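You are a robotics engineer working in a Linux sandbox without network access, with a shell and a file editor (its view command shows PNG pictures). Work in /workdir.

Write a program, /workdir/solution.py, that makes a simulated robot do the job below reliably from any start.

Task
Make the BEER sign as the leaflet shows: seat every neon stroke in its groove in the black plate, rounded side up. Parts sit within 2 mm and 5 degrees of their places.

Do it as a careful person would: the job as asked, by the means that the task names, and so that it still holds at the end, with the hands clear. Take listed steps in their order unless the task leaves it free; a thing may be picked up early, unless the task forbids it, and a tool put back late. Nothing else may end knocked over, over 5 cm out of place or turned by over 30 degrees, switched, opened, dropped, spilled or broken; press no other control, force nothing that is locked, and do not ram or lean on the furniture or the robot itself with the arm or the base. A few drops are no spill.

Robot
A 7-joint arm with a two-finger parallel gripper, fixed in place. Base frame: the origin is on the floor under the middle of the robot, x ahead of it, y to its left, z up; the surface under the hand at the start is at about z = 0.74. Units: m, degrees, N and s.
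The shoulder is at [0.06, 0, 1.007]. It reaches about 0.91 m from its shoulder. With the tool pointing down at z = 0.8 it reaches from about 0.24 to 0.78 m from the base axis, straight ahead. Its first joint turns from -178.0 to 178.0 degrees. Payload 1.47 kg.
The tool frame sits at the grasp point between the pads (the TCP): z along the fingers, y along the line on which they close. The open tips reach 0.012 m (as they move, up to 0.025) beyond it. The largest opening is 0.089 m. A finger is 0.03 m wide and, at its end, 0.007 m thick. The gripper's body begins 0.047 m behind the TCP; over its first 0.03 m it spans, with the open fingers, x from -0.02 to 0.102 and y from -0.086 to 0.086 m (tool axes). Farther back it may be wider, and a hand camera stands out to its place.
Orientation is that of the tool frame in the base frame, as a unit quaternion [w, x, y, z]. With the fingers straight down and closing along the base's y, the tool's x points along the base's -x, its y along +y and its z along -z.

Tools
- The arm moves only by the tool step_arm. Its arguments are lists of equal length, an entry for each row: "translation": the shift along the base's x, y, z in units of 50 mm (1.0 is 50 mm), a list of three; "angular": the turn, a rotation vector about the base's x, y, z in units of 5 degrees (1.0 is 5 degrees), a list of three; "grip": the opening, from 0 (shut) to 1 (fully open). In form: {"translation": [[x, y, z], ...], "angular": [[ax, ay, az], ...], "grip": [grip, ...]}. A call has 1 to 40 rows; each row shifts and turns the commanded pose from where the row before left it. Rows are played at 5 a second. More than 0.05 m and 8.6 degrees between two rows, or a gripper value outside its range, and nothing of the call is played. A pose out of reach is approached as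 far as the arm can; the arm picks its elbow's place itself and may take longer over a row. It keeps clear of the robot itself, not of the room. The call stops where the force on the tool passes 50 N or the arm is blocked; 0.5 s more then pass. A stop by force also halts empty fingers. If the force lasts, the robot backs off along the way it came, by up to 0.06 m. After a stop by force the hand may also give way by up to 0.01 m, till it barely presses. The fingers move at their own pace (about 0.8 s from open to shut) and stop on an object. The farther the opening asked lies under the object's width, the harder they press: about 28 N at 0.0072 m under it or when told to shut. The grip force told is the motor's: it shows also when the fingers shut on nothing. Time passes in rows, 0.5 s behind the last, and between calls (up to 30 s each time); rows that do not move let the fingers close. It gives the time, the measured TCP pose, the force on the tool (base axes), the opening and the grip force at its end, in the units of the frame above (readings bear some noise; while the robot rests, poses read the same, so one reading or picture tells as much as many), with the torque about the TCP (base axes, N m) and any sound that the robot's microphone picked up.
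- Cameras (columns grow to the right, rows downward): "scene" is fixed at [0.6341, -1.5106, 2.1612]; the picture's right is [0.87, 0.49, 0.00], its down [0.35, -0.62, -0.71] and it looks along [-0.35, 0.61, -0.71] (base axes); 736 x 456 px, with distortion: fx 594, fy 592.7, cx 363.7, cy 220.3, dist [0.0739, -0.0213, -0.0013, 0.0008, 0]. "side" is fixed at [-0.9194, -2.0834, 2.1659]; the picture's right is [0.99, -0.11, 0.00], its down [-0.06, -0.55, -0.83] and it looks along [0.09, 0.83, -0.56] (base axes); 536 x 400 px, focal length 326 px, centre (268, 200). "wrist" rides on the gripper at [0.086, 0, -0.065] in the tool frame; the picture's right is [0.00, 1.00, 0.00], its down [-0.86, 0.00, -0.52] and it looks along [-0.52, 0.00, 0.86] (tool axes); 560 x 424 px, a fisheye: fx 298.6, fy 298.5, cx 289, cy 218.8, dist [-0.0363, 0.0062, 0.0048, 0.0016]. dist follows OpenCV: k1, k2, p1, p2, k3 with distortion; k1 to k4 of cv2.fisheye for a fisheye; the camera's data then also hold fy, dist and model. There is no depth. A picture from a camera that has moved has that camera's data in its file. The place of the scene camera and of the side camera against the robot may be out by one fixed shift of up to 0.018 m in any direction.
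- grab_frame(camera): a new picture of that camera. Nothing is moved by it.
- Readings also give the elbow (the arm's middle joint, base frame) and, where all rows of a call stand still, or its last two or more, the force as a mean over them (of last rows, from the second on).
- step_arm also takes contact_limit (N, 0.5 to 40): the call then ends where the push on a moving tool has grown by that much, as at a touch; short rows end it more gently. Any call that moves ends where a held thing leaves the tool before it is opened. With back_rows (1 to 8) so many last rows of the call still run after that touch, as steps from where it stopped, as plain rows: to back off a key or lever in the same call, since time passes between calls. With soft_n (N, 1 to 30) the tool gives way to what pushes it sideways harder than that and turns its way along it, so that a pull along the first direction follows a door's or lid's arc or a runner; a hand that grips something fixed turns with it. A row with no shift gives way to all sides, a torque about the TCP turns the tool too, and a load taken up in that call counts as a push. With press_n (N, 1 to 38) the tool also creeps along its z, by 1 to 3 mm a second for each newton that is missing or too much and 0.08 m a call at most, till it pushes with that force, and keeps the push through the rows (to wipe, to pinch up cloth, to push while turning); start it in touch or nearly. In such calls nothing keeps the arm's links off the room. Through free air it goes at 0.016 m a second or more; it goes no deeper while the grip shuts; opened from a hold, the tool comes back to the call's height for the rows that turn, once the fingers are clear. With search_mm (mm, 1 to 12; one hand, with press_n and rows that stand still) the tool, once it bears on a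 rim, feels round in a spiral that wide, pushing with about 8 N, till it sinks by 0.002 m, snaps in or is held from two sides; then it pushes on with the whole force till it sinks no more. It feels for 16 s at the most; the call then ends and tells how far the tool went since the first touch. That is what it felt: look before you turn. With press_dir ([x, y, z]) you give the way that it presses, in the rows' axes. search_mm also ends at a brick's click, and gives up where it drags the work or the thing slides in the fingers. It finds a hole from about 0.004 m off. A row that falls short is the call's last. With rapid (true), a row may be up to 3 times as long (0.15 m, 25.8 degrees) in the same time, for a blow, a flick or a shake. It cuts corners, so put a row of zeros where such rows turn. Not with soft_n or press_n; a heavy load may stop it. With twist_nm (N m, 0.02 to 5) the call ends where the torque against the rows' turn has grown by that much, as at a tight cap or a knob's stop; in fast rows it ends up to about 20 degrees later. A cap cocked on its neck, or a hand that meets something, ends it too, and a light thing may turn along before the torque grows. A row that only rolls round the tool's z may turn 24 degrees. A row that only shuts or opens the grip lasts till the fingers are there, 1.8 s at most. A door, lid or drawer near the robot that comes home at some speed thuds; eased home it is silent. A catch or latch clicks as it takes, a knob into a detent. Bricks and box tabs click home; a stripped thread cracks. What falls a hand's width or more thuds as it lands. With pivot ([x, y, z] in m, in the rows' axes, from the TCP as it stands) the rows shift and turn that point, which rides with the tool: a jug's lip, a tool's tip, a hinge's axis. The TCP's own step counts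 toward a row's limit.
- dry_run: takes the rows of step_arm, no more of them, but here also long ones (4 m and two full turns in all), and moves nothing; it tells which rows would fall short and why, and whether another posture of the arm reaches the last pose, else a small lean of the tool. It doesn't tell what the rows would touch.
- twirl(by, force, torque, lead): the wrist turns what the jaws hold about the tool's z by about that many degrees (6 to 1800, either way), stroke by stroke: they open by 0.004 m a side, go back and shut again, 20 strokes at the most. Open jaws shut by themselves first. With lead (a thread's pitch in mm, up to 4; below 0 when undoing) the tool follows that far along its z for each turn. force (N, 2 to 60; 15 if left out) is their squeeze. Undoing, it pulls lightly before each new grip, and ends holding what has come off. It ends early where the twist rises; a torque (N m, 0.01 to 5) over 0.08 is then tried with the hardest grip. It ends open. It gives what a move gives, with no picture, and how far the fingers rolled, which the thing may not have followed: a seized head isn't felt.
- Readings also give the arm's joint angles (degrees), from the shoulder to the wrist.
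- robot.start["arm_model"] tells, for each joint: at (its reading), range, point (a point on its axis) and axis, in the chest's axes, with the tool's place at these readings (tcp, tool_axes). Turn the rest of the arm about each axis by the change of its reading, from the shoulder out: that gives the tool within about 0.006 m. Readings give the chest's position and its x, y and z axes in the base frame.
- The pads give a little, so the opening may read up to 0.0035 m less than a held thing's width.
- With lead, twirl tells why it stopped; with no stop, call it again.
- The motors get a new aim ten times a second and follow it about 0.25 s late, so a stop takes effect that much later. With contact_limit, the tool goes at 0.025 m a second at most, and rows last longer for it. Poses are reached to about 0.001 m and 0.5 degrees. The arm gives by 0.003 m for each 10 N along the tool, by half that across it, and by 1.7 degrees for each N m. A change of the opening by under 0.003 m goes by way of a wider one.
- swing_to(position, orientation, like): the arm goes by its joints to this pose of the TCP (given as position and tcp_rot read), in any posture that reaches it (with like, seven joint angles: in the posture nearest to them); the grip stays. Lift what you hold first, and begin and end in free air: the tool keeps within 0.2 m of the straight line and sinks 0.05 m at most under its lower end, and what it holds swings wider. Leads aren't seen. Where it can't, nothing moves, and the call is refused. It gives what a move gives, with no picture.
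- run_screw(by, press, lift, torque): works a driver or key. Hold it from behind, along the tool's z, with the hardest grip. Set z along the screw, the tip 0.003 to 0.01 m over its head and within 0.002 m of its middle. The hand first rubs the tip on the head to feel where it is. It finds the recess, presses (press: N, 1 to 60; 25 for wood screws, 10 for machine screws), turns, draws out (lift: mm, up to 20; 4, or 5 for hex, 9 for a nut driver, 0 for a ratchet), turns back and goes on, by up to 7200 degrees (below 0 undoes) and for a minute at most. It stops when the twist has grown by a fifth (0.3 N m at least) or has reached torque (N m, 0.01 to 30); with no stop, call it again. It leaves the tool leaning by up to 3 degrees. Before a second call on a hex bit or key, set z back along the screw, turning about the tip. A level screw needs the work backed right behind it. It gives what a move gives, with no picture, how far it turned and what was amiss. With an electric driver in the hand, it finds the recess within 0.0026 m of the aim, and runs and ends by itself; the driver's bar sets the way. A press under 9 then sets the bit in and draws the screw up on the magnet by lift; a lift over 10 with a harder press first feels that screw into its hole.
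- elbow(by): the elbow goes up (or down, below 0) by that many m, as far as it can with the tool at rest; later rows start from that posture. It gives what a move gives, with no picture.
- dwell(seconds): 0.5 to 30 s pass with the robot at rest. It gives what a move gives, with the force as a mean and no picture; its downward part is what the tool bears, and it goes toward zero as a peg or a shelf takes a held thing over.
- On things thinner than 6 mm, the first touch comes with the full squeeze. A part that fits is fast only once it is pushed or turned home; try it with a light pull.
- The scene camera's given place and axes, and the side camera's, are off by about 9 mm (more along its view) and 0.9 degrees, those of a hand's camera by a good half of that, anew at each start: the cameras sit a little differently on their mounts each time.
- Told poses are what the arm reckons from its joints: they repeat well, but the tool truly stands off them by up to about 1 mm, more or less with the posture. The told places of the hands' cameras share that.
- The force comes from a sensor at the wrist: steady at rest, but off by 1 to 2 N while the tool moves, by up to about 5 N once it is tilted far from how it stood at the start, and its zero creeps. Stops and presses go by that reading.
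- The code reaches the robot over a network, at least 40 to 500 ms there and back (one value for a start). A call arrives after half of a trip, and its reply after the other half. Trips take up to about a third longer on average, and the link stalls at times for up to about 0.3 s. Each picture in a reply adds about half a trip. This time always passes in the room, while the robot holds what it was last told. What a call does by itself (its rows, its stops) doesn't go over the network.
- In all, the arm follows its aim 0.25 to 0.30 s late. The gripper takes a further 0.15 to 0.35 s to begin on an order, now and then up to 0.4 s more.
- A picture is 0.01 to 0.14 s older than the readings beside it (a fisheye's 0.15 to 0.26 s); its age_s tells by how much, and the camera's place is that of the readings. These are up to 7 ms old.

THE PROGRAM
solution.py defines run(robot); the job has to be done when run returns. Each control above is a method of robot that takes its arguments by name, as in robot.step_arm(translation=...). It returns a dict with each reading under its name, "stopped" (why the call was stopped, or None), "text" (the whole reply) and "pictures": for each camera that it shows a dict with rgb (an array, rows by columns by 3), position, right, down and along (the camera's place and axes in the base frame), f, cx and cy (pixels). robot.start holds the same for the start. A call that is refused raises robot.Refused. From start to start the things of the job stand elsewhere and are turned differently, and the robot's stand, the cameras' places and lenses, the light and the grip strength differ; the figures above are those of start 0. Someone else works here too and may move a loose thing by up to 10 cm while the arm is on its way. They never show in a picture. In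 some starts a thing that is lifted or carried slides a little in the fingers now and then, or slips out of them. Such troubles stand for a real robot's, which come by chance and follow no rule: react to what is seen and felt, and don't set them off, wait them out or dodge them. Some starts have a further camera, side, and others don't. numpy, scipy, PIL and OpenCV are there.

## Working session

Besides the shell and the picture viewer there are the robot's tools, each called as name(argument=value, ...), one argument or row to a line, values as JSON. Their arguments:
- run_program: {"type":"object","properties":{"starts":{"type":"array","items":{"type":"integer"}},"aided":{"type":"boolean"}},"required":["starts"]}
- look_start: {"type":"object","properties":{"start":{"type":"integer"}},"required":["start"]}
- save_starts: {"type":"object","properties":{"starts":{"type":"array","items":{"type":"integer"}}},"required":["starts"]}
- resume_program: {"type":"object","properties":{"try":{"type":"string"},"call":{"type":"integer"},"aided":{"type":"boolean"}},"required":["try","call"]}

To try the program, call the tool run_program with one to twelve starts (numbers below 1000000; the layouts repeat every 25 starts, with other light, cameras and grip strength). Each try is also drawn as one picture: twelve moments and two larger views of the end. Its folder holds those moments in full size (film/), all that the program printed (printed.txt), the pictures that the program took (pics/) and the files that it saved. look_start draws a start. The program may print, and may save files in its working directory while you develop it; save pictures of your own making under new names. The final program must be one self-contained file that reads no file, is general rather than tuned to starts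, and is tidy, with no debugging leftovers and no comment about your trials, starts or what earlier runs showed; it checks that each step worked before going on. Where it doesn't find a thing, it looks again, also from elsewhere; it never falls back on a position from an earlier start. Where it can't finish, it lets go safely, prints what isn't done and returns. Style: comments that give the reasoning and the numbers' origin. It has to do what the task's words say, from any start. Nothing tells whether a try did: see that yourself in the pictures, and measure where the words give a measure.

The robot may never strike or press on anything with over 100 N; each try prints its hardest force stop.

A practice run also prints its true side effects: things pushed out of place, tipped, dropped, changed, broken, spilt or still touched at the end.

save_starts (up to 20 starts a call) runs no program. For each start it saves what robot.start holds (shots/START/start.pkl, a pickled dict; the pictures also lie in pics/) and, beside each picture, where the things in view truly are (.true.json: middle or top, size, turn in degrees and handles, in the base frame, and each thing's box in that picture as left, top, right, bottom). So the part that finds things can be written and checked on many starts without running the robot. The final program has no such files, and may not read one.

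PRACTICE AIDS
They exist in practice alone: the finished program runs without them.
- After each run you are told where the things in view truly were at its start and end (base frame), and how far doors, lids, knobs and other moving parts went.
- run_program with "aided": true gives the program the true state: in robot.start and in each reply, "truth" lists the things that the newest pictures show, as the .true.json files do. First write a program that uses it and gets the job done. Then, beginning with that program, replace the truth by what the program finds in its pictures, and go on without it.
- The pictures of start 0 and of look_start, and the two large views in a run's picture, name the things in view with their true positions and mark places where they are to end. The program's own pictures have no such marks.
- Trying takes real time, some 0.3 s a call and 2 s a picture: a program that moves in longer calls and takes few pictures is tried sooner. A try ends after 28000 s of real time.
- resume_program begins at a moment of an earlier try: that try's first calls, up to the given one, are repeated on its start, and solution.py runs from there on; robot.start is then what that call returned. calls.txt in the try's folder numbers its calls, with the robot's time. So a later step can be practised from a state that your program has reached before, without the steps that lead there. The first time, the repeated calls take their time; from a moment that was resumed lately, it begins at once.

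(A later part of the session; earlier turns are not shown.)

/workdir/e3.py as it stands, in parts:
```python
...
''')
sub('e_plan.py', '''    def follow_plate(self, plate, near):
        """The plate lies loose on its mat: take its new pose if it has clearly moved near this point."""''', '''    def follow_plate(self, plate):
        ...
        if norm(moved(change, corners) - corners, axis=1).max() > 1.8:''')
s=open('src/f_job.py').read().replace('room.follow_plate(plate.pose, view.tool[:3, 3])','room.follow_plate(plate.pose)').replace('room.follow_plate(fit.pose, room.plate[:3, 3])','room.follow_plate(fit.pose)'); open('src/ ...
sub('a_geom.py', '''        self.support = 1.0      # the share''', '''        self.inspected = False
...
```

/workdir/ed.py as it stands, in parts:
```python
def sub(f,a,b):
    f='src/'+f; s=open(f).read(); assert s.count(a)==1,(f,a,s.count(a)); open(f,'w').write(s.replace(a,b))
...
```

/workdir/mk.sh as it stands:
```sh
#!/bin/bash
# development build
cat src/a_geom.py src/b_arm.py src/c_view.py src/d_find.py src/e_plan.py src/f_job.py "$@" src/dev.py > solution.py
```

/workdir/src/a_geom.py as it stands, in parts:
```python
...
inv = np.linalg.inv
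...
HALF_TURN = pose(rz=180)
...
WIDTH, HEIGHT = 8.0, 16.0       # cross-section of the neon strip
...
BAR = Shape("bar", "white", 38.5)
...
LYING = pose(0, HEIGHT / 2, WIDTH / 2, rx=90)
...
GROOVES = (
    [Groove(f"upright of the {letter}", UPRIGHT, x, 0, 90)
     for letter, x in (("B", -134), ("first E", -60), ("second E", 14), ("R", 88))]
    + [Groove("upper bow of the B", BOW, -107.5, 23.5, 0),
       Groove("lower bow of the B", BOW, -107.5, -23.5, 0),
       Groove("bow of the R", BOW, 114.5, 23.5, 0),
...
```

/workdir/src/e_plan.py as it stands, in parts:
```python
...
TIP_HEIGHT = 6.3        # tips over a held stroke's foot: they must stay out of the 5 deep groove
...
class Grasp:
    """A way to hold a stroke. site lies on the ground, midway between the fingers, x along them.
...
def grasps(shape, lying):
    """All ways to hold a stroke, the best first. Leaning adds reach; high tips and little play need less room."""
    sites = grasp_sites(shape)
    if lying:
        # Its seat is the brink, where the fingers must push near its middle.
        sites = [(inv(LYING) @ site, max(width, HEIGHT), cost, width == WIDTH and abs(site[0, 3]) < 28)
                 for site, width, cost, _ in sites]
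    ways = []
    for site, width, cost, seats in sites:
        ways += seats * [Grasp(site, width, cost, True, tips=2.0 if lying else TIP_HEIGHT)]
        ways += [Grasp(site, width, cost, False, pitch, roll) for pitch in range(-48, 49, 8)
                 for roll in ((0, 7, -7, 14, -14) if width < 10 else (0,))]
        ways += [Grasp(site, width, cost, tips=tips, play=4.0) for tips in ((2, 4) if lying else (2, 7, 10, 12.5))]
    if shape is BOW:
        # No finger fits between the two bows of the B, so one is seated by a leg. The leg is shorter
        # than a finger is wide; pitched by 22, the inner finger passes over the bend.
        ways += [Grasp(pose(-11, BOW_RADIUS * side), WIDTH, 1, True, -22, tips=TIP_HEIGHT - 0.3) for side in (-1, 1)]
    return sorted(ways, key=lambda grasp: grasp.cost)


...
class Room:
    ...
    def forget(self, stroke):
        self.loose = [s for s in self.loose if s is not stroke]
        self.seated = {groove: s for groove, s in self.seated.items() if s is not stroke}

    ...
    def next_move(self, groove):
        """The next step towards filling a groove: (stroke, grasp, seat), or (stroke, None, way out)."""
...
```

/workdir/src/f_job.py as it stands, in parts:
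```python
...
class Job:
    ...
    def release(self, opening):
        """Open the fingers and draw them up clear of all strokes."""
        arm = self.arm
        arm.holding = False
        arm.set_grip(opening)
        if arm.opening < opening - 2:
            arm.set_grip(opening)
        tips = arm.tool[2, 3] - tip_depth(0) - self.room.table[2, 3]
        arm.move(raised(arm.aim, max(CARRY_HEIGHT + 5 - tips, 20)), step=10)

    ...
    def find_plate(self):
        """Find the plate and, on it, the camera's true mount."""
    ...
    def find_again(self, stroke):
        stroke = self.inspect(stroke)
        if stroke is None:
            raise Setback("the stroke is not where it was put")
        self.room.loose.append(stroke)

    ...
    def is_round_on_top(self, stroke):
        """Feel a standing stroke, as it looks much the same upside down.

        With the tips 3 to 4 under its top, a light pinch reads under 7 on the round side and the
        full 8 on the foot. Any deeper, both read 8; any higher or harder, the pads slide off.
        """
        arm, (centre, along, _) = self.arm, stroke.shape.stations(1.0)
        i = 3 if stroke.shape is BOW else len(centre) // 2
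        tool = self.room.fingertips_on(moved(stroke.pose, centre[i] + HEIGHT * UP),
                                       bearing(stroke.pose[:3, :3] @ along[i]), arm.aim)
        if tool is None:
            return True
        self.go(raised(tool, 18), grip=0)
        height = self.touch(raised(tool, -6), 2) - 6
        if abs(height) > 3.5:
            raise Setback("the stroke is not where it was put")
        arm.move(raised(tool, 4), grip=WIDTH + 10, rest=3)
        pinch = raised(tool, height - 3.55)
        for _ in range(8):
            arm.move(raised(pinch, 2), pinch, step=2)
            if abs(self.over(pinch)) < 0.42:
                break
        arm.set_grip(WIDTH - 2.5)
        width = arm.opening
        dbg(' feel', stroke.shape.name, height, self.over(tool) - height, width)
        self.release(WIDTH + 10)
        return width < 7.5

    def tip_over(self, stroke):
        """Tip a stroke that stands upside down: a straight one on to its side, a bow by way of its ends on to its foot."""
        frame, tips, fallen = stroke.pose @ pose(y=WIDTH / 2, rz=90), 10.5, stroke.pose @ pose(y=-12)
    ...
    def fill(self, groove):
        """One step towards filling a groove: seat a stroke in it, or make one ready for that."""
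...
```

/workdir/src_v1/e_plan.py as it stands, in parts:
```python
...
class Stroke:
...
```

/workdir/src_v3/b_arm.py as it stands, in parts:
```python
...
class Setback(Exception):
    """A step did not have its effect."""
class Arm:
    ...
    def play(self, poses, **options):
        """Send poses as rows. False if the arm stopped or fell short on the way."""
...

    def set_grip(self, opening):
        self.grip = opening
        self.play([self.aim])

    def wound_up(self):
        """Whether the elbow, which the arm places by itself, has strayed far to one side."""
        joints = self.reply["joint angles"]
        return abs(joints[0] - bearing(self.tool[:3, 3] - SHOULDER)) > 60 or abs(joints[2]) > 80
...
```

```bash
cd /workdir && cat > /tmp/e.py <<'E'
from ed import *
sub('e_plan.py','''        ways += seats * [Grasp(site, width, cost, True, tips=2.0 if lying else TIP_HEIGHT)]
''','''        if seats:
            ways.append(Grasp(site, width, cost, True, tips=2.0 if lying else TIP_HEIGHT))
''')
sub('b_arm.py','''    def set_grip(self, opening):
        self.grip = opening
        self.play([self.aim])
''','''    def set_grip(self, opening):
        """Open or shut the fingers, and wait longer if they are neither there nor pressing yet."""
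        self.grip = opening
        self.play([self.aim])
        if self.opening < opening - 2 or (self.opening > opening + 2 and self.reply["grasp_force"] < 3):
            self.play([self.aim] * 3)
''')
sub('f_job.py','''        arm.set_grip(opening)
        if arm.opening < opening - 2:
            arm.set_grip(opening)
''','''        arm.set_grip(opening)
''')
sub('f_job.py','''        self.release(WIDTH + 10)
        return width < 7.5
''','''        self.release(WIDTH + 10)
        if width > WIDTH + 0.5:
            raise Setback("the stroke is not where it was put")
        return width < WIDTH - 0.5
''')
E
PYTHONPATH=. python3 /tmp/e.py
cat > x_line.py <<'E'
def _work(self):
    self.find_plate(); room, arm = self.room, self.arm
    for g in GROOVES[:14]:
        if g not in (GROOVES[9],): room.seated[g] = Stroke(g.shape, room.plate @ g.seat)
    for groove in (GROOVES[9], GROOVES[14], GROOVES[15]):
        stroke, grasp, seat = room.next_move(groove); room.forget(stroke)
        self.find_again(self.tip_over(stroke))
        if stroke.shape is BAR: room.loose[-1].pose = room.loose[-1].pose @ inv(LYING) @ HALF_TURN @ LYING
        keepers = [s for s in room.loose[:-1] if s.shape is stroke.shape]
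        for s in keepers: room.loose.remove(s); room.seated[id(s)] = s
        for _ in range(5):
            if groove not in room.seated: self.fill(groove)
        for s in keepers: room.loose.append(s); del room.seated[id(s)]
Job.work = _work
E
python3 mkx.py 020_start12 43 x_line.py
```

```text
state at call 43
```

resume_program(
  try="020_start12",
  call=43,
  aided=true,
)

```text
start 12: the program ran to its end; ended at 626 s after 228 calls; force stops 0; side effects: none; picture: runs/030_start12/film.png
truly, at the start (base frame, m): white neon upright middle [0.024, 0.426, 0.748], turned -55.0 degrees; white neon upright middle [0.098, 0.491, 0.748], turned 34.0 degrees; white neon upright middle [0.316, 0.688, 0.748], turned -28.0 degrees; white neon upright middle [0.077, 0.536, 0.748], turned -149.0 degrees; white neon bow middle [0.162, 0.648, 0.748], turned -13.0 degrees; white neon bow middle [0.103, 0.807, 0.748], turned 150.0 degrees; white neon bow middle [0.625, 0.262, 0.748], turned 68.0 degrees; short white neon bar middle [0.225, 0.259, 0.748], turned -23.0 degrees; short white neon bar middle [0.394, 0.118, 0.748], turned 48.0 degrees; short white neon bar middle [0.598, 0.162, 0.748], turned 66.0 degrees; short white neon bar middle [0.527, 0.172, 0.748], turned -48.0 degrees; short white neon bar middle [0.742, 0.006, 0.748], turned 152.0 degrees; white neon leg middle [0.699, 0.325, 0.748], turned -99.0 degrees; long blue neon line middle [0.203, 0.527, 0.748], turned 46.0 degrees; long blue neon line middle [0.518, 0.25, 0.748], turned -139.0 degrees; orange neon arc middle [-0.011, 0.698, 0.748], turned -164.0 degrees
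truly, at the end (base frame, m): white neon upright middle [0.024, 0.426, 0.748], turned -55.0 degrees; white neon upright middle [0.098, 0.491, 0.748], turned 34.0 degrees; white neon upright middle [0.077, 0.536, 0.748], turned -149.0 degrees; white neon bow middle [0.625, 0.262, 0.748], turned 68.0 degrees; short white neon bar middle [0.225, 0.259, 0.748], turned -23.0 degrees; short white neon bar middle [0.316, 0.405, 0.755], turned -45.0 degrees; short white neon bar middle [0.654, 0.19, 0.748], turned -73.0 degrees; short white neon bar middle [0.598, 0.162, 0.748], turned 66.0 degrees; short white neon bar middle [0.527, 0.172, 0.748], turned -48.0 degrees; short white neon bar middle [0.742, 0.006, 0.748], turned 152.0 degrees; white neon leg middle [0.699, 0.325, 0.748], turned -99.0 degrees; long blue neon line middle [0.479, 0.251, 0.744], turned -135.0 degrees; long blue neon line middle [0.389, 0.431, 0.755], turned 135.0 degrees; orange neon arc middle [-0.011, 0.698, 0.748], turned -164.0 degrees; orange neon arc middle [0.65, 0.076, 0.748], turned -132.0 degrees; grooved black plate middle [0.339, 0.382, 0.747], turned -45.0 degrees
```

```bash
cd /workdir; ./lg 030_start12 | cut -c1-200 | head -90
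```

```text
[3] nudge [-0.16 0.43]
[10] inspect bar [(0.59, -90), (0.47, 90), (0.35, 0), (0.23, 90), (0.16, 0), (0.13, -80)]
[10] at [402.65 110.63 744.07] lying axis [0.67 0.74 -0] 0.74 0.74 ('true', [0.402, 0.111, 0.744], 48.0, 90)
[10] middle bar of the first E takes bar at [236 -147 4] cost 0.0 lean [0 0] w 16.0
[12] look [-0.22 -0.22 0.53 0.03] 0.98 0.88
[15] grip 15.6 16.0 [-0.42 -0.75 -0.13 -0.26 0.01 -0.04]
[21] stood 8.0
[23] aside [74.29 176 8]
[31] feel bar -0.57 -3.3 8.0
[36] nudge [0.5 0.04]
[43] inspect bar [(0.68, 90), (0.49, -90), (0.48, -90), (0.44, 0), (0.24, 0)]
[43] at [508.48 445.96 744.07] lying axis [-0.71 0.71 -0] 0.8 0.8 ('true', [0.508, 0.446, 0.744], 135.0, 90)
[43] middle bar of the first E takes bar at [74 165 4] cost 13.1 lean [11 -11] w 38.5
[45] look [0.19 0.06 0.17 0.14] 1.0 1.0
[48] grip 38.4 38.5 [-0.08 0.3 0.29 0.03 -0.03 0.28]
[50] aside [49.53 200 4]
[59] inspect bar [(0.68, -90), (0.6, 90), (0.36, 0), (0.33, 0), (0.23, 90), (0.2, -90)]
[59] at [515.57 488.24 744.07] lying axis [-0.71 0.7 -0] 0.8 0.81 ('true', [0.515, 0.488, 0.744], 135.0, 90)
[59] middle bar of the first E takes bar at [49 200 4] cost 0.0 lean [0 -0] w 16.0
[61] look [0.02 0.1 0.11 -0.01] 0.95 0.81
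[64] grip 15.6 16.0 [-0.53 0.56 -1.03 -0.13 -0.32 0.01]
[70] stood 7.6
[72] aside [0.01 176 8]
[80] feel bar -0.22 -3.5 7.2
[82] middle bar of the first E takes bar at [0 176 8] cost 0.0 lean [0 -0] w 8.0
[84] look [-0.55 1.65 0.18 -0.17] 0.98 0.92
[87] grip 8.0 8.0 [-0.52 0.29 -0.18 -0.04 -0.11 -0.17]
[90] hand [-0.18 0.05 0.49 -0.01] 0.66 0.17 plate 0.98
[94] rest -0.31 2.9 [0.06 0.02 0.02] 0.86 0.83 plate [-0.18 -0.18 0.28 0.01] 0.98
[97] push [0.2 0.2 0.4] 1.3 [0 0 -0]
[98] home [0 0.4 0.6] -0.2 [-1 -2 6]
[104] press [-0.23]
[107] nudge [-0.37 0.28]
[114] inspect line [(0.59, -90), (0.56, 90), (0.36, 0), (0.2, 0), (0.16, 0)]
[114] at [525.28 241.55 744.08] lying axis [0.76 0.65 -0] 0.83 0.95 ('true', [0.525, 0.242, 0.744], -139.0, 90)
[114] upper blue line takes line at [231 32 4] cost 10.0 lean [0 0] w 16.0
[116] look [0.43 0.18 -0.08 0.31] 1.0 1.0
[119] grip 15.6 16.0 [0.34 0.15 0.87 -0.07 -0.14 -0.06]
[121] aside [148.57 176 4]
[130] inspect line [(0.74, -90), (0.62, 90), (0.32, 0), (0.26, 0), (0.1, 0)]
[130] at [568.84 400.79 744.07] lying axis [0.65 -0.76 0] 0.84 0.84 ('true', [0.569, 0.401, 0.744], 130.0, 90)
[130] upper blue line takes line at [149 176 4] cost 1.5 lean [0 -0] w 16.0
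[132] look [-0.48 -0.11 -0.03 0.24] 1.0 0.0
[135] grip 15.6 16.0 [-0.69 0.14 -0.23 0.21 -0.09 0.08]
[141] stood 7.2
[143] aside [198.1 8 8]
[151] feel line -0.4 -3.4 7.2
[153] upper blue line takes line at [198 8 8] cost 0.0 lean [0 -0] w 8.0
[155] look [0.14 2.58 0.05 0.23] 1.0 1.0
[158] grip 8.0 8.0 [-0.16 -0.02 0 -0.04 0.11 -0.14]
[161] hand [0.23 -0.17 0.01 -0.11] 1.0 1.0 plate 0.87
[165] rest 0.06 2.5 [0.04 0.01 0.05] 1.0 1.0 plate [-0.24 -0.11 0.05 -0.01] 0.78
[171] push [0.2 -0.2 -0.1] 1.6 [0 0 0]
[172] home [0.2 0.1 0.3] -0.3 [-2 -3 6]
[178] press [-0.18]
[181] press [-0.07]
[184] nudge [-0.89 -1.18]
[192] inspect line [(0.65, -90), (0.49, 90), (0.36, 0), (0.3, -30), (0.22, 0)]
[192] at [210.67 519.65 744.08] lying axis [0.7 0.72 0] 0.85 0.89 ('true', [0.21, 0.52, 0.744], 46.0, 90)
[192] lower blue line takes line at [-189 6 4] cost 15.0 lean [0 -0] w 16.0
[194] look [0.12 0.14 -0.11 0.28] 1.0 1.0
[197] grip 15.6 16.0 [0.15 -0.04 -0.03 -0.04 0.11 -0.01]
[199] aside [-198.09 8 4]
[208] inspect line [(0.63, -90), (0.6, 90), (0.59, 90), (0.36, 0), (0.22, 0)]
[208] at [204.88 527.78 744.08] lying axis [0.7 0.72 -0] 0.94 0.96 ('true', [0.205, 0.528, 0.744], 46.0, 90)
[208] lower blue line takes line at [-198 8 4] cost 1.5 lean [0 0] w 16.0
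[210] look [-0.3 -0.17 -0.08 0.32] 1.0 0.0
[213] grip 15.6 16.0 [-0.23 0.01 0.57 0.11 0.05 0.13]
[219] stood 7.2
[221] aside [198.1 8 8]
Stopped: the stroke is not where it was put
Not done: lower blue line, upper orange arc, lower orange arc
```

```bash
cd /workdir && for d in runs/01[5-9]* runs/02* runs/03*; do echo $d $(stat -c %y $d/solution.py | cut -c12-19) $(stat -c %y $d/printed.txt | cut -c12-19) $(stat -c %y $d/film.png | cut -c12-19) $(wc -l < $d/calls.txt) $(ls $d/pics | wc -l); done; nproc; uptime
```

```text
runs/015_start3 18:49:17 18:50:28 00:00:00 252 10
runs/016_start3 18:53:42 18:59:35 00:00:00 392 106
runs/017_start3 19:02:28 19:06:26 00:00:00 329 56
runs/018_start10 19:15:40 19:40:43 00:00:00 637 206
runs/018_start31 19:15:41 19:35:25 00:00:00 555 164
runs/018_start5 19:15:12 19:36:47 00:00:00 514 156
runs/018_start7 19:15:12 19:35:42 00:00:00 531 160
runs/018_start8 19:15:12 19:36:37 00:00:00 578 190
runs/018_start9 19:15:12 19:42:23 00:00:00 624 222
runs/019_start11 19:54:09 21:16:04 00:00:00 2676 1924
runs/019_start12 19:54:09 23:52:25 00:00:00 4854 2688
runs/020_start12 00:05:18 00:15:10 00:00:00 289 210
runs/021_start12 00:16:25 00:39:47 00:00:00 674 288
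runs/022_start12 00:42:05 00:49:20 00:00:00 199 72
runs/023_start12 00:51:28 00:56:44 00:00:00 198 74
runs/024_start13 00:57:56 01:59:52 00:00:00 1687 930
runs/025_start12 02:02:39 02:05:04 00:00:00 127 30
runs/026_start12 02:07:47 02:08:18 00:00:00 55 4
runs/027_start12 02:09:17 02:14:11 00:00:00 136 24
runs/028_start12 02:15:17 02:19:21 00:00:00 140 12
runs/029_start12 02:20:14 02:37:45 00:00:00 358 84
runs/030_start12 02:39:51 02:53:01 00:00:00 271 70
2
 02:53:48 up 13:39,  0 users,  load average: 0.01, 0.03, 0.00
```

```bash
cd /workdir && ./mk.sh && python3 -c "import solution" && ls runs | tr '\n' ' '
```

```text
003_start0 004_start0 005_start0 006_start0 007_start1 007_start12 007_start4 007_start6 007_start7 007_start9 008_start0 008_start4 009_start0 009_start4 009_start6 009_start7 010_start1 010_start2 010_start3 010_start31 011_start3 011_start31 012_start3 013_start3 014_start3 015_start3 016_start3 017_start3 018_start10 018_start31 018_start5 018_start7 018_start8 018_start9 019_start11 019_start12 020_start12 021_start12 022_start12 023_start12 024_start13 025_start12 026_start12 027_start12 028_start12 029_start12 030_start12 
```

run_program(
  starts=[14,50,51,52,53,54,61,62],
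)

```text
start 14: the program ran to its end; ended at 1088 s after 646 calls; force stops 0; side effects: none; picture: runs/031_start14/film.png
truly, at the start (base frame, m): white neon upright middle [0.38, 0.258, 0.748], turned 26.0 degrees; white neon upright middle [0.608, 0.403, 0.748], turned -17.0 degrees; white neon upright middle [0.454, 0.227, 0.748], turned -76.0 degrees; white neon upright middle [0.51, 0.216, 0.748], turned 104.0 degrees; white neon bow middle [0.357, 0.185, 0.748], turned -123.0 degrees; white neon bow middle [0.581, 0.267, 0.748], turned 173.0 degrees; white neon bow middle [0.677, -0.344, 0.748], turned -112.0 degrees; short white neon bar middle [0.545, -0.347, 0.748], turned -98.0 degrees; short white neon bar middle [0.314, -0.478, 0.748], turned -118.0 degrees; short white neon bar middle [0.421, -0.383, 0.748], turned -75.0 degrees; short white neon bar middle [0.345, -0.319, 0.748], turned -132.0 degrees; short white neon bar middle [0.278, -0.311, 0.748], turned 132.0 degrees; short white neon bar middle [0.364, -0.37, 0.748], turned 18.0 degrees; white neon leg middle [0.503, -0.389, 0.748], turned -175.0 degrees; long blue neon line middle [0.412, 0.123, 0.748], turned 0.0 degrees; long blue neon line middle [0.502, -0.276, 0.748], turned 2.0 degrees
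truly, at the end (base frame, m): white neon upright middle [0.461, 0.064, 0.755], turned 0.0 degrees; white neon upright middle [0.461, -0.01, 0.755], turned 0.0 degrees; white neon upright middle [0.461, -0.084, 0.755], turned -180.0 degrees; white neon upright middle [0.46, -0.158, 0.755], turned 0.0 degrees; white neon bow middle [0.483, 0.036, 0.755], turned -90.0 degrees; white neon bow middle [0.484, -0.185, 0.755], turned -90.0 degrees; white neon bow middle [0.436, 0.037, 0.755], turned -90.0 degrees; short white neon bar middle [0.502, -0.111, 0.755], turned -90.0 degrees; short white neon bar middle [0.419, -0.111, 0.755], turned -90.0 degrees; short white neon bar middle [0.46, -0.036, 0.755], turned -90.0 degrees; short white neon bar middle [0.461, -0.111, 0.755], turned -90.0 degrees; short white neon bar middle [0.501, -0.037, 0.755], turned 90.0 degrees; short white neon bar middle [0.419, -0.036, 0.755], turned -90.0 degrees; white neon leg middle [0.436, -0.189, 0.755], turned -146.0 degrees; long blue neon line middle [0.529, -0.07, 0.755], turned -90.0 degrees; long blue neon line middle [0.391, -0.069, 0.755], turned -90.0 degrees

start 50: the program ran to its end; ended at 1159 s after 711 calls; force stops 0; side effects: none; picture: runs/031_start50/film.png
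truly, at the start (base frame, m): white neon upright middle [0.329, 0.124, 0.748], turned -169.0 degrees; white neon upright middle [0.504, 0.185, 0.748], turned -83.0 degrees; white neon upright middle [0.3, 0.212, 0.748], turned 88.0 degrees; white neon upright middle [0.452, 0.156, 0.748], turned -110.0 degrees; white neon bow middle [0.645, 0.167, 0.748], turned 147.0 degrees; white neon bow middle [0.631, 0.244, 0.748], turned 7.0 degrees; white neon bow middle [0.707, -0.307, 0.748], turned -164.0 degrees; short white neon bar middle [0.433, -0.445, 0.748], turned 106.0 degrees; short white neon bar middle [0.601, -0.422, 0.748], turned -44.0 degrees; short white neon bar middle [0.387, -0.423, 0.748], turned 136.0 degrees; short white neon bar middle [0.495, -0.314, 0.748], turned -65.0 degrees; short white neon bar middle [0.317, -0.339, 0.748], turned 41.0 degrees; short white neon bar middle [0.296, -0.396, 0.748], turned 2.0 degrees; white neon leg middle [0.673, -0.393, 0.748], turned -179.0 degrees; long blue neon line middle [0.503, 0.075, 0.748], turned 0.0 degrees; long blue neon line middle [0.5, -0.36, 0.748], turned 0.0 degrees
truly, at the end (base frame, m): white neon upright middle [0.46, 0.014, 0.755], turned 180.0 degrees; white neon upright middle [0.461, -0.208, 0.755], turned 180.0 degrees; white neon upright middle [0.46, -0.134, 0.755], turned 0.0 degrees; white neon upright middle [0.461, -0.06, 0.755], turned -180.0 degrees; white neon bow middle [0.437, -0.014, 0.755], turned -90.0 degrees; white neon bow middle [0.484, -0.014, 0.755], turned -90.0 degrees; white neon bow middle [0.484, -0.236, 0.755], turned -90.0 degrees; short white neon bar middle [0.419, -0.086, 0.755], turned 90.0 degrees; short white neon bar middle [0.46, -0.087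, 0.755], turned -90.0 degrees; short white neon bar middle [0.501, -0.087, 0.755], turned 90.0 degrees; short white neon bar middle [0.502, -0.161, 0.755], turned -90.0 degrees; short white neon bar middle [0.419, -0.161, 0.755], turned 90.0 degrees; short white neon bar middle [0.46, -0.161, 0.755], turned -90.0 degrees; white neon leg middle [0.436, -0.239, 0.755], turned -146.0 degrees; long blue neon line middle [0.529, -0.121, 0.755], turned 90.0 degrees; long blue neon line middle [0.391, -0.12, 0.755], turned -90.0 degrees

start 51: the program ran to its end; ended at 864 s after 509 calls; force stops 0; side effects: none; picture: runs/031_start51/film.png
truly, at the start (base frame, m): white neon upright middle [0.292, 0.025, 0.748], turned -81.0 degrees; white neon upright middle [0.379, 0.389, 0.748], turned -34.0 degrees; white neon upright middle [0.307, 0.264, 0.748], turned -38.0 degrees; white neon upright middle [0.627, 0.417, 0.748], turned 31.0 degrees; white neon bow middle [0.538, 0.366, 0.748], turned -30.0 degrees; white neon bow middle [0.654, 0.28, 0.748], turned -170.0 degrees; white neon bow middle [0.469, -0.349, 0.748], turned -178.0 degrees; short white neon bar middle [0.728, -0.205, 0.748], turned 114.0 degrees; short white neon bar middle [0.651, -0.299, 0.748], turned 27.0 degrees; short white neon bar middle [0.435, -0.266, 0.748], turned -157.0 degrees; short white neon bar middle [0.327, -0.261, 0.748], turned 129.0 degrees; short white neon bar middle [0.405, -0.382, 0.748], turned -49.0 degrees; short white neon bar middle [0.316, -0.365, 0.748], turned -66.0 degrees; white neon leg middle [0.468, -0.427, 0.748], turned -140.0 degrees; long blue neon line middle [0.519, 0.21, 0.748], turned 10.0 degrees; long blue neon line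 middle [0.673, -0.082, 0.748], turned -90.0 degrees
truly, at the end (base frame, m): white neon upright middle [0.461, -0.108, 0.755], turned 0.0 degrees; white neon upright middle [0.46, -0.034, 0.755], turned 0.0 degrees; white neon upright middle [0.461, 0.04, 0.755], turned 0.0 degrees; white neon upright middle [0.461, 0.114, 0.755], turned 0.0 degrees; white neon bow middle [0.437, 0.086, 0.755], turned -90.0 degrees; white neon bow middle [0.484, -0.136, 0.755], turned -90.0 degrees; white neon bow middle [0.484, 0.086, 0.755], turned -90.0 degrees; short white neon bar middle [0.501, -0.06, 0.755], turned 90.0 degrees; short white neon bar middle [0.461, -0.06, 0.755], turned -90.0 degrees; short white neon bar middle [0.419, -0.06, 0.755], turned 90.0 degrees; short white neon bar middle [0.46, 0.013, 0.755], turned -90.0 degrees; short white neon bar middle [0.501, 0.013, 0.755], turned 90.0 degrees; short white neon bar middle [0.42, 0.013, 0.755], turned 90.0 degrees; white neon leg middle [0.436, -0.139, 0.755], turned -146.0 degrees; long blue neon line middle [0.53, -0.02, 0.755], turned -90.0 degrees; long blue neon line middle [0.392, -0.02, 0.755], turned -90.0 degrees

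start 52: the program ran to its end; ended at 810 s after 504 calls; force stops 0; side effects: none; picture: runs/031_start52/film.png
truly, at the start (base frame, m): white neon upright middle [0.315, 0.346, 0.748], turned 80.0 degrees; white neon upright middle [0.515, 0.337, 0.748], turned 78.0 degrees; white neon upright middle [0.25, 0.407, 0.748], turned 57.0 degrees; white neon upright middle [0.594, 0.222, 0.748], turned 88.0 degrees; white neon bow middle [0.386, 0.293, 0.748], turned 62.0 degrees; white neon bow middle [0.424, 0.551, 0.748], turned -59.0 degrees; white neon bow middle [0.593, -0.213, 0.748], turned 122.0 degrees; short white neon bar middle [0.277, -0.286, 0.748], turned -77.0 degrees; short white neon bar middle [0.556, -0.4, 0.748], turned 135.0 degrees; short white neon bar middle [0.514, -0.231, 0.748], turned -88.0 degrees; short white neon bar middle [0.484, -0.266, 0.748], turned 107.0 degrees; short white neon bar middle [0.445, -0.343, 0.748], turned -58.0 degrees; short white neon bar middle [0.335, -0.24, 0.748], turned -148.0 degrees; white neon leg middle [0.611, -0.138, 0.748], turned -84.0 degrees; long blue neon line middle [0.397, 0.228, 0.748], turned -2.0 degrees; long blue neon line middle [0.402, -0.17, 0.748], turned -3.0 degrees
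truly, at the end (base frame, m): white neon upright middle [0.41, 0.09, 0.755], turned 0.0 degrees; white neon upright middle [0.411, 0.016, 0.755], turned 0.0 degrees; white neon upright middle [0.41, 0.164, 0.755], turned 0.0 degrees; white neon upright middle [0.41, -0.058, 0.755], turned 0.0 degrees; white neon bow middle [0.434, 0.136, 0.755], turned -90.0 degrees; white neon bow middle [0.387, 0.136, 0.755], turned -90.0 degrees; white neon bow middle [0.434, -0.085, 0.755], turned -90.0 degrees; short white neon bar middle [0.369, 0.063, 0.755], turned 90.0 degrees; short white neon bar middle [0.451, 0.063, 0.755], turned -90.0 degrees; short white neon bar middle [0.411, -0.011, 0.755], turned -90.0 degrees; short white neon bar middle [0.451, -0.011, 0.755], turned 90.0 degrees; short white neon bar middle [0.41, 0.064, 0.755], turned 90.0 degrees; short white neon bar middle [0.369, -0.011, 0.755], turned 90.0 degrees; white neon leg middle [0.386, -0.089, 0.755], turned 34.0 degrees; long blue neon line middle [0.341, 0.03, 0.755], turned 90.0 degrees; long blue neon line middle [0.479, 0.03, 0.755], turned 90.0 degrees

start 53: the program ran to its end; ended at 1063 s after 652 calls; force stops 0; side effects: none; picture: runs/031_start53/film.png
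truly, at the start (base frame, m): white neon upright middle [0.34, 0.231, 0.748], turned -172.0 degrees; white neon upright middle [0.412, 0.29, 0.748], turned -97.0 degrees; white neon upright middle [0.479, 0.257, 0.748], turned -99.0 degrees; white neon upright middle [0.681, 0.262, 0.748], turned 25.0 degrees; white neon bow middle [0.541, 0.238, 0.748], turned 159.0 degrees; white neon bow middle [0.403, 0.379, 0.748], turned 125.0 degrees; white neon bow middle [0.565, -0.372, 0.748], turned 26.0 degrees; short white neon bar middle [0.357, -0.303, 0.748], turned -36.0 degrees; short white neon bar middle [0.35, -0.241, 0.748], turned 51.0 degrees; short white neon bar middle [0.452, -0.413, 0.748], turned -30.0 degrees; short white neon bar middle [0.278, -0.106, 0.748], turned 155.0 degrees; short white neon bar middle [0.58, -0.265, 0.748], turned -102.0 degrees; short white neon bar middle [0.421, -0.231, 0.748], turned 101.0 degrees; white neon leg middle [0.473, -0.23, 0.748], turned -80.0 degrees; long blue neon line middle [0.472, 0.182, 0.748], turned -3.0 degrees; long blue neon line middle [0.269, -0.294, 0.748], turned 86.0 degrees
truly, at the end (base frame, m): white neon upright middle [0.461, 0.04, 0.755], turned -180.0 degrees; white neon upright middle [0.46, -0.034, 0.755], turned -180.0 degrees; white neon upright middle [0.461, -0.108, 0.755], turned -180.0 degrees; white neon upright middle [0.46, 0.114, 0.755], turned 0.0 degrees; white neon bow middle [0.484, -0.136, 0.755], turned -90.0 degrees; white neon bow middle [0.436, 0.086, 0.755], turned -90.0 degrees; white neon bow middle [0.484, 0.086, 0.755], turned -90.0 degrees; short white neon bar middle [0.461, 0.014, 0.755], turned 90.0 degrees; short white neon bar middle [0.42, -0.06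, 0.755], turned -90.0 degrees; short white neon bar middle [0.501, -0.061, 0.755], turned -90.0 degrees; short white neon bar middle [0.502, 0.013, 0.755], turned -90.0 degrees; short white neon bar middle [0.419, 0.013, 0.755], turned 90.0 degrees; short white neon bar middle [0.46, -0.061, 0.755], turned 90.0 degrees; white neon leg middle [0.436, -0.139, 0.755], turned 34.0 degrees; long blue neon line middle [0.391, -0.019, 0.755], turned -90.0 degrees; long blue neon line middle [0.529, -0.019, 0.755], turned 90.0 degrees

start 54: the program ran to its end; ended at 937 s after 561 calls; force stops 0; side effects: none; picture: runs/031_start54/film.png
truly, at the start (base frame, m): white neon upright middle [0.446, 0.255, 0.748], turned -93.0 degrees; white neon upright middle [0.529, 0.251, 0.748], turned -79.0 degrees; white neon upright middle [0.76, 0.179, 0.748], turned -102.0 degrees; white neon upright middle [0.669, 0.285, 0.748], turned 99.0 degrees; white neon bow middle [0.681, 0.509, 0.748], turned -115.0 degrees; white neon bow middle [0.729, 0.303, 0.748], turned -166.0 degrees; white neon bow middle [0.778, -0.271, 0.748], turned -44.0 degrees; short white neon bar middle [0.591, -0.331, 0.748], turned 29.0 degrees; short white neon bar middle [0.432, -0.463, 0.748], turned -71.0 degrees; short white neon bar middle [0.419, -0.313, 0.748], turned -114.0 degrees; short white neon bar middle [0.639, -0.223, 0.748], turned 169.0 degrees; short white neon bar middle [0.579, -0.296, 0.748], turned -179.0 degrees; short white neon bar middle [0.65, -0.347, 0.748], turned -123.0 degrees; white neon leg middle [0.642, -0.542, 0.748], turned 52.0 degrees; long blue neon line middle [0.575, 0.185, 0.748], turned 0.0 degrees; long blue neon line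 middle [0.58, -0.252, 0.748], turned 1.0 degrees
truly, at the end (base frame, m): white neon upright middle [0.561, 0.114, 0.755], turned 180.0 degrees; white neon upright middle [0.561, 0.04, 0.755], turned -180.0 degrees; white neon upright middle [0.561, -0.108, 0.755], turned -180.0 degrees; white neon upright middle [0.56, -0.034, 0.755], turned 0.0 degrees; white neon bow middle [0.583, -0.136, 0.755], turned -90.0 degrees; white neon bow middle [0.537, 0.086, 0.755], turned -90.0 degrees; white neon bow middle [0.583, 0.086, 0.755], turned -90.0 degrees; short white neon bar middle [0.601, -0.061, 0.755], turned -90.0 degrees; short white neon bar middle [0.561, 0.013, 0.755], turned 90.0 degrees; short white neon bar middle [0.56, -0.06, 0.755], turned -90.0 degrees; short white neon bar middle [0.601, 0.014, 0.755], turned -90.0 degrees; short white neon bar middle [0.519, 0.014, 0.755], turned -90.0 degrees; short white neon bar middle [0.52, -0.061, 0.755], turned 90.0 degrees; white neon leg middle [0.535, -0.139, 0.755], turned -146.0 degrees; long blue neon line middle [0.629, -0.019, 0.755], turned -90.0 degrees; long blue neon line middle [0.491, -0.02, 0.755], turned -90.0 degrees

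start 61: the program ran to its end; ended at 839 s after 558 calls; force stops 0; side effects: none; picture: runs/031_start61/film.png
truly, at the start (base frame, m): white neon upright middle [0.233, 0.414, 0.748], turned 11.0 degrees; white neon upright middle [0.062, 0.628, 0.748], turned -135.0 degrees; white neon upright middle [0.14, 0.381, 0.748], turned -62.0 degrees; white neon upright middle [0.078, 0.595, 0.748], turned -142.0 degrees; white neon bow middle [0.301, 0.689, 0.748], turned 105.0 degrees; white neon bow middle [0.353, 0.562, 0.748], turned 170.0 degrees; white neon bow middle [0.756, 0.21, 0.748], turned 30.0 degrees; short white neon bar middle [0.676, -0.033, 0.748], turned -46.0 degrees; short white neon bar middle [0.554, 0.127, 0.748], turned -143.0 degrees; short white neon bar middle [0.682, 0.103, 0.748], turned 8.0 degrees; short white neon bar middle [0.711, 0.164, 0.748], turned -154.0 degrees; short white neon bar middle [0.615, 0.022, 0.748], turned 53.0 degrees; white neon leg middle [0.613, -0.095, 0.748], turned -49.0 degrees; long blue neon line middle [0.317, 0.423, 0.748], turned 46.0 degrees; long blue neon line middle [0.601, 0.141, 0.748], turned 45.0 degrees; orange neon arc middle [0.178, 0.533, 0.748], turned 62.0 degrees
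truly, at the end (base frame, m): white neon upright middle [0.509, 0.214, 0.755], turned 45.0 degrees; white neon upright middle [0.404, 0.319, 0.755], turned -135.0 degrees; white neon upright middle [0.351, 0.371, 0.755], turned -135.0 degrees; white neon upright middle [0.456, 0.267, 0.755], turned -135.0 degrees; white neon bow middle [0.544, 0.211, 0.755], turned -45.0 degrees; white neon bow middle [0.387, 0.368, 0.755], turned -46.0 degrees; white neon bow middle [0.354, 0.334, 0.755], turned -45.0 degrees; short white neon bar middle [0.393, 0.271, 0.755], turned -45.0 degrees; short white neon bar middle [0.474, 0.247, 0.755], turned -45.0 degrees; short white neon bar middle [0.451, 0.328, 0.755], turned -45.0 degrees; short white neon bar middle [0.422, 0.3, 0.755], turned 135.0 degrees; short white neon bar middle [0.446, 0.218, 0.755], turned -45.0 degrees; short white neon bar middle [0.504, 0.276, 0.755], turned -45.0 degrees; white neon leg middle [0.512, 0.175, 0.755], turned 79.0 degrees; long blue neon line middle [0.494, 0.325, 0.755], turned -45.0 degrees; long blue neon line middle [0.397, 0.227, 0.755], turned -45.0 degrees

start 62: the program ran to its end; ended at 1014 s after 564 calls; force stops 0; side effects: none; picture: runs/031_start62/film.png
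truly, at the start (base frame, m): white neon upright middle [0.024, 0.426, 0.748], turned -55.0 degrees; white neon upright middle [0.098, 0.491, 0.748], turned 34.0 degrees; white neon upright middle [0.316, 0.688, 0.748], turned -28.0 degrees; white neon upright middle [0.077, 0.536, 0.748], turned -149.0 degrees; white neon bow middle [0.162, 0.648, 0.748], turned -13.0 degrees; white neon bow middle [0.103, 0.807, 0.748], turned 150.0 degrees; white neon bow middle [0.625, 0.262, 0.748], turned 68.0 degrees; short white neon bar middle [0.225, 0.259, 0.748], turned -23.0 degrees; short white neon bar middle [0.394, 0.118, 0.748], turned 48.0 degrees; short white neon bar middle [0.654, 0.19, 0.748], turned -73.0 degrees; short white neon bar middle [0.598, 0.162, 0.748], turned 66.0 degrees; short white neon bar middle [0.527, 0.172, 0.748], turned -48.0 degrees; short white neon bar middle [0.742, 0.006, 0.748], turned 152.0 degrees; white neon leg middle [0.699, 0.325, 0.748], turned -99.0 degrees; long blue neon line middle [0.203, 0.527, 0.748], turned 46.0 degrees; long blue neon line middle [0.518, 0.25, 0.748], turned -139.0 degrees
truly, at the end (base frame, m): white neon upright middle [0.245, 0.477, 0.755], turned -135.0 degrees; white neon upright middle [0.297, 0.425, 0.755], turned 45.0 degrees; white neon upright middle [0.402, 0.32, 0.755], turned -135.0 degrees; white neon upright middle [0.35, 0.373, 0.755], turned -135.0 degrees; white neon bow middle [0.248, 0.44, 0.755], turned -45.0 degrees; white neon bow middle [0.438, 0.317, 0.755], turned -45.0 degrees; white neon bow middle [0.281, 0.474, 0.755], turned -45.0 degrees; short white neon bar middle [0.368, 0.353, 0.755], turned 135.0 degrees; short white neon bar middle [0.316, 0.406, 0.755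], turned 135.0 degrees; short white neon bar middle [0.34, 0.324, 0.755], turned -45.0 degrees; short white neon bar middle [0.288, 0.376, 0.755], turned 135.0 degrees; short white neon bar middle [0.397, 0.383, 0.755], turned 135.0 degrees; short white neon bar middle [0.345, 0.434, 0.755], turned -45.0 degrees; white neon leg middle [0.406, 0.28, 0.755], turned 79.0 degrees; long blue neon line middle [0.291, 0.334, 0.755], turned 135.0 degrees; long blue neon line middle [0.389, 0.431, 0.755], turned -45.0 degrees
```

```bash
cd /workdir; for s in 14 50 51 52 53 54 61 62; do echo == $s; ./odd 031_start$s | grep -v 'wiggle\|cal '; grep -v '^$' runs/031_start$s/printed.txt | tail -1; done; ls runs/031_start14/film
```

```text
== 14
[31] !! wound up [-70.8, 26.3, 127.0, 134.9, -29.5, 49.4, 22.1]
[45] survey 11 missing []
[204] !! wound up [70.8, 9.2, -63.0, 144.4, 15.8, 31.9, 84.9]
 [309] stopped in row 23: the held thing left the tool; the commanded pose is now the measured one
[309] SETBACK the stroke slipped out of the fingers
[345] survey 11 missing []
 [587] stopped in row 10: the held thing left the tool; the commanded pose is now the measured one
[587] SETBACK the stroke slipped out of the fingers
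[617] survey 11 missing []
All 18 strokes are seated.
== 50
[27] !! wound up [-50.2, 7.9, 63.8, 116.0, -10.3, 45.8, 7.4]
[45] survey 11 missing []
 [103] stopped in row 9: the held thing left the tool; the commanded pose is now the measured one
[103] SETBACK the stroke slipped out of the fingers
[133] survey 11 missing []
[476] SETBACK the stroke slipped out of the fingers
[506] survey 11 missing []
[546] press [4.91]
[546] SETBACK the stroke is not down in its groove
[564] !! wound up [11.8, -36.9, -52.8, 139.1, -39.0, 55.2, 29.9]
[578] survey 11 missing []
All 18 strokes are seated.
== 51
[31] !! wound up [-13.4, -18.1, 63.9, 127.7, 23.6, 47.4, -17.3]
[45] survey 11 missing []
All 18 strokes are seated.
== 52
[31] !! wound up [-5.1, -10.1, 64.4, 124.6, 13.5, 45.6, -9.8]
[45] survey 11 missing []
All 18 strokes are seated.
== 53
[31] !! wound up [-13.0, -18.0, 63.6, 127.9, 23.5, 46.8, -17.3]
[45] survey 11 missing []
[154] SETBACK the fingers met something
[190] survey 11 missing []
[371] !! rest high 4.3
[376] SETBACK the stroke did not go in
[396] !! wound up [8.7, -15.8, -59.4, 128.1, -20.0, 46.3, 14.6]
[408] survey 11 missing []
All 18 strokes are seated.
== 54
[43] survey 11 missing []
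[243] SETBACK the stroke is not where it was
[273] survey 11 missing []
All 18 strokes are seated.
== 61
[31] !! wound up [24.2, -18.3, 62.4, 128.5, 23.6, 46.8, -17.3]
[45] survey 11 missing []
[377] SETBACK the fingers have no room at the stroke
[407] survey 11 missing []
All 18 strokes are seated.
== 62
[43] survey 11 missing []
 [500] stopped in row 2: the held thing left the tool; the commanded pose is now the measured one
[500] SETBACK the stroke slipped out of the fingers
[530] survey 11 missing []
All 18 strokes are seated.
00_0s.png
01_44s.png
02_77s.png
03_124s.png
04_182s.png
05_252s.png
06_349s.png
07_483s.png
08_675s.png
09_791s.png
10_930s.png
11_1088s.png
```

```bash
cd /workdir && cat > ends.py <<'E'
import sys,glob,cv2,numpy as np
ims=[]
for r in sys.argv[1:]:
    f=sorted(glob.glob(f'runs/{r}/pics/*wrist.png'))[-1]
    im=cv2.imread(f)[40:330,60:460]
    im=cv2.resize(im,None,fx=1.25,fy=1.25,interpolation=cv2.INTER_CUBIC)
    cv2.putText(im,r,(5,20),0,0.6,(0,0,255),2); ims.append(im)
while len(ims)%3: ims.append(0*ims[0])
cv2.imwrite('v/a.png',np.vstack([np.hstack(ims[i:i+3]) for i in range(0,len(ims),3)]))
E
python3 ends.py $(cd runs; ls -d 031*); ls runs/031_start14/pics | tail -3
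```

```text
700_wrist.png
702_wrist.json
702_wrist.png
```

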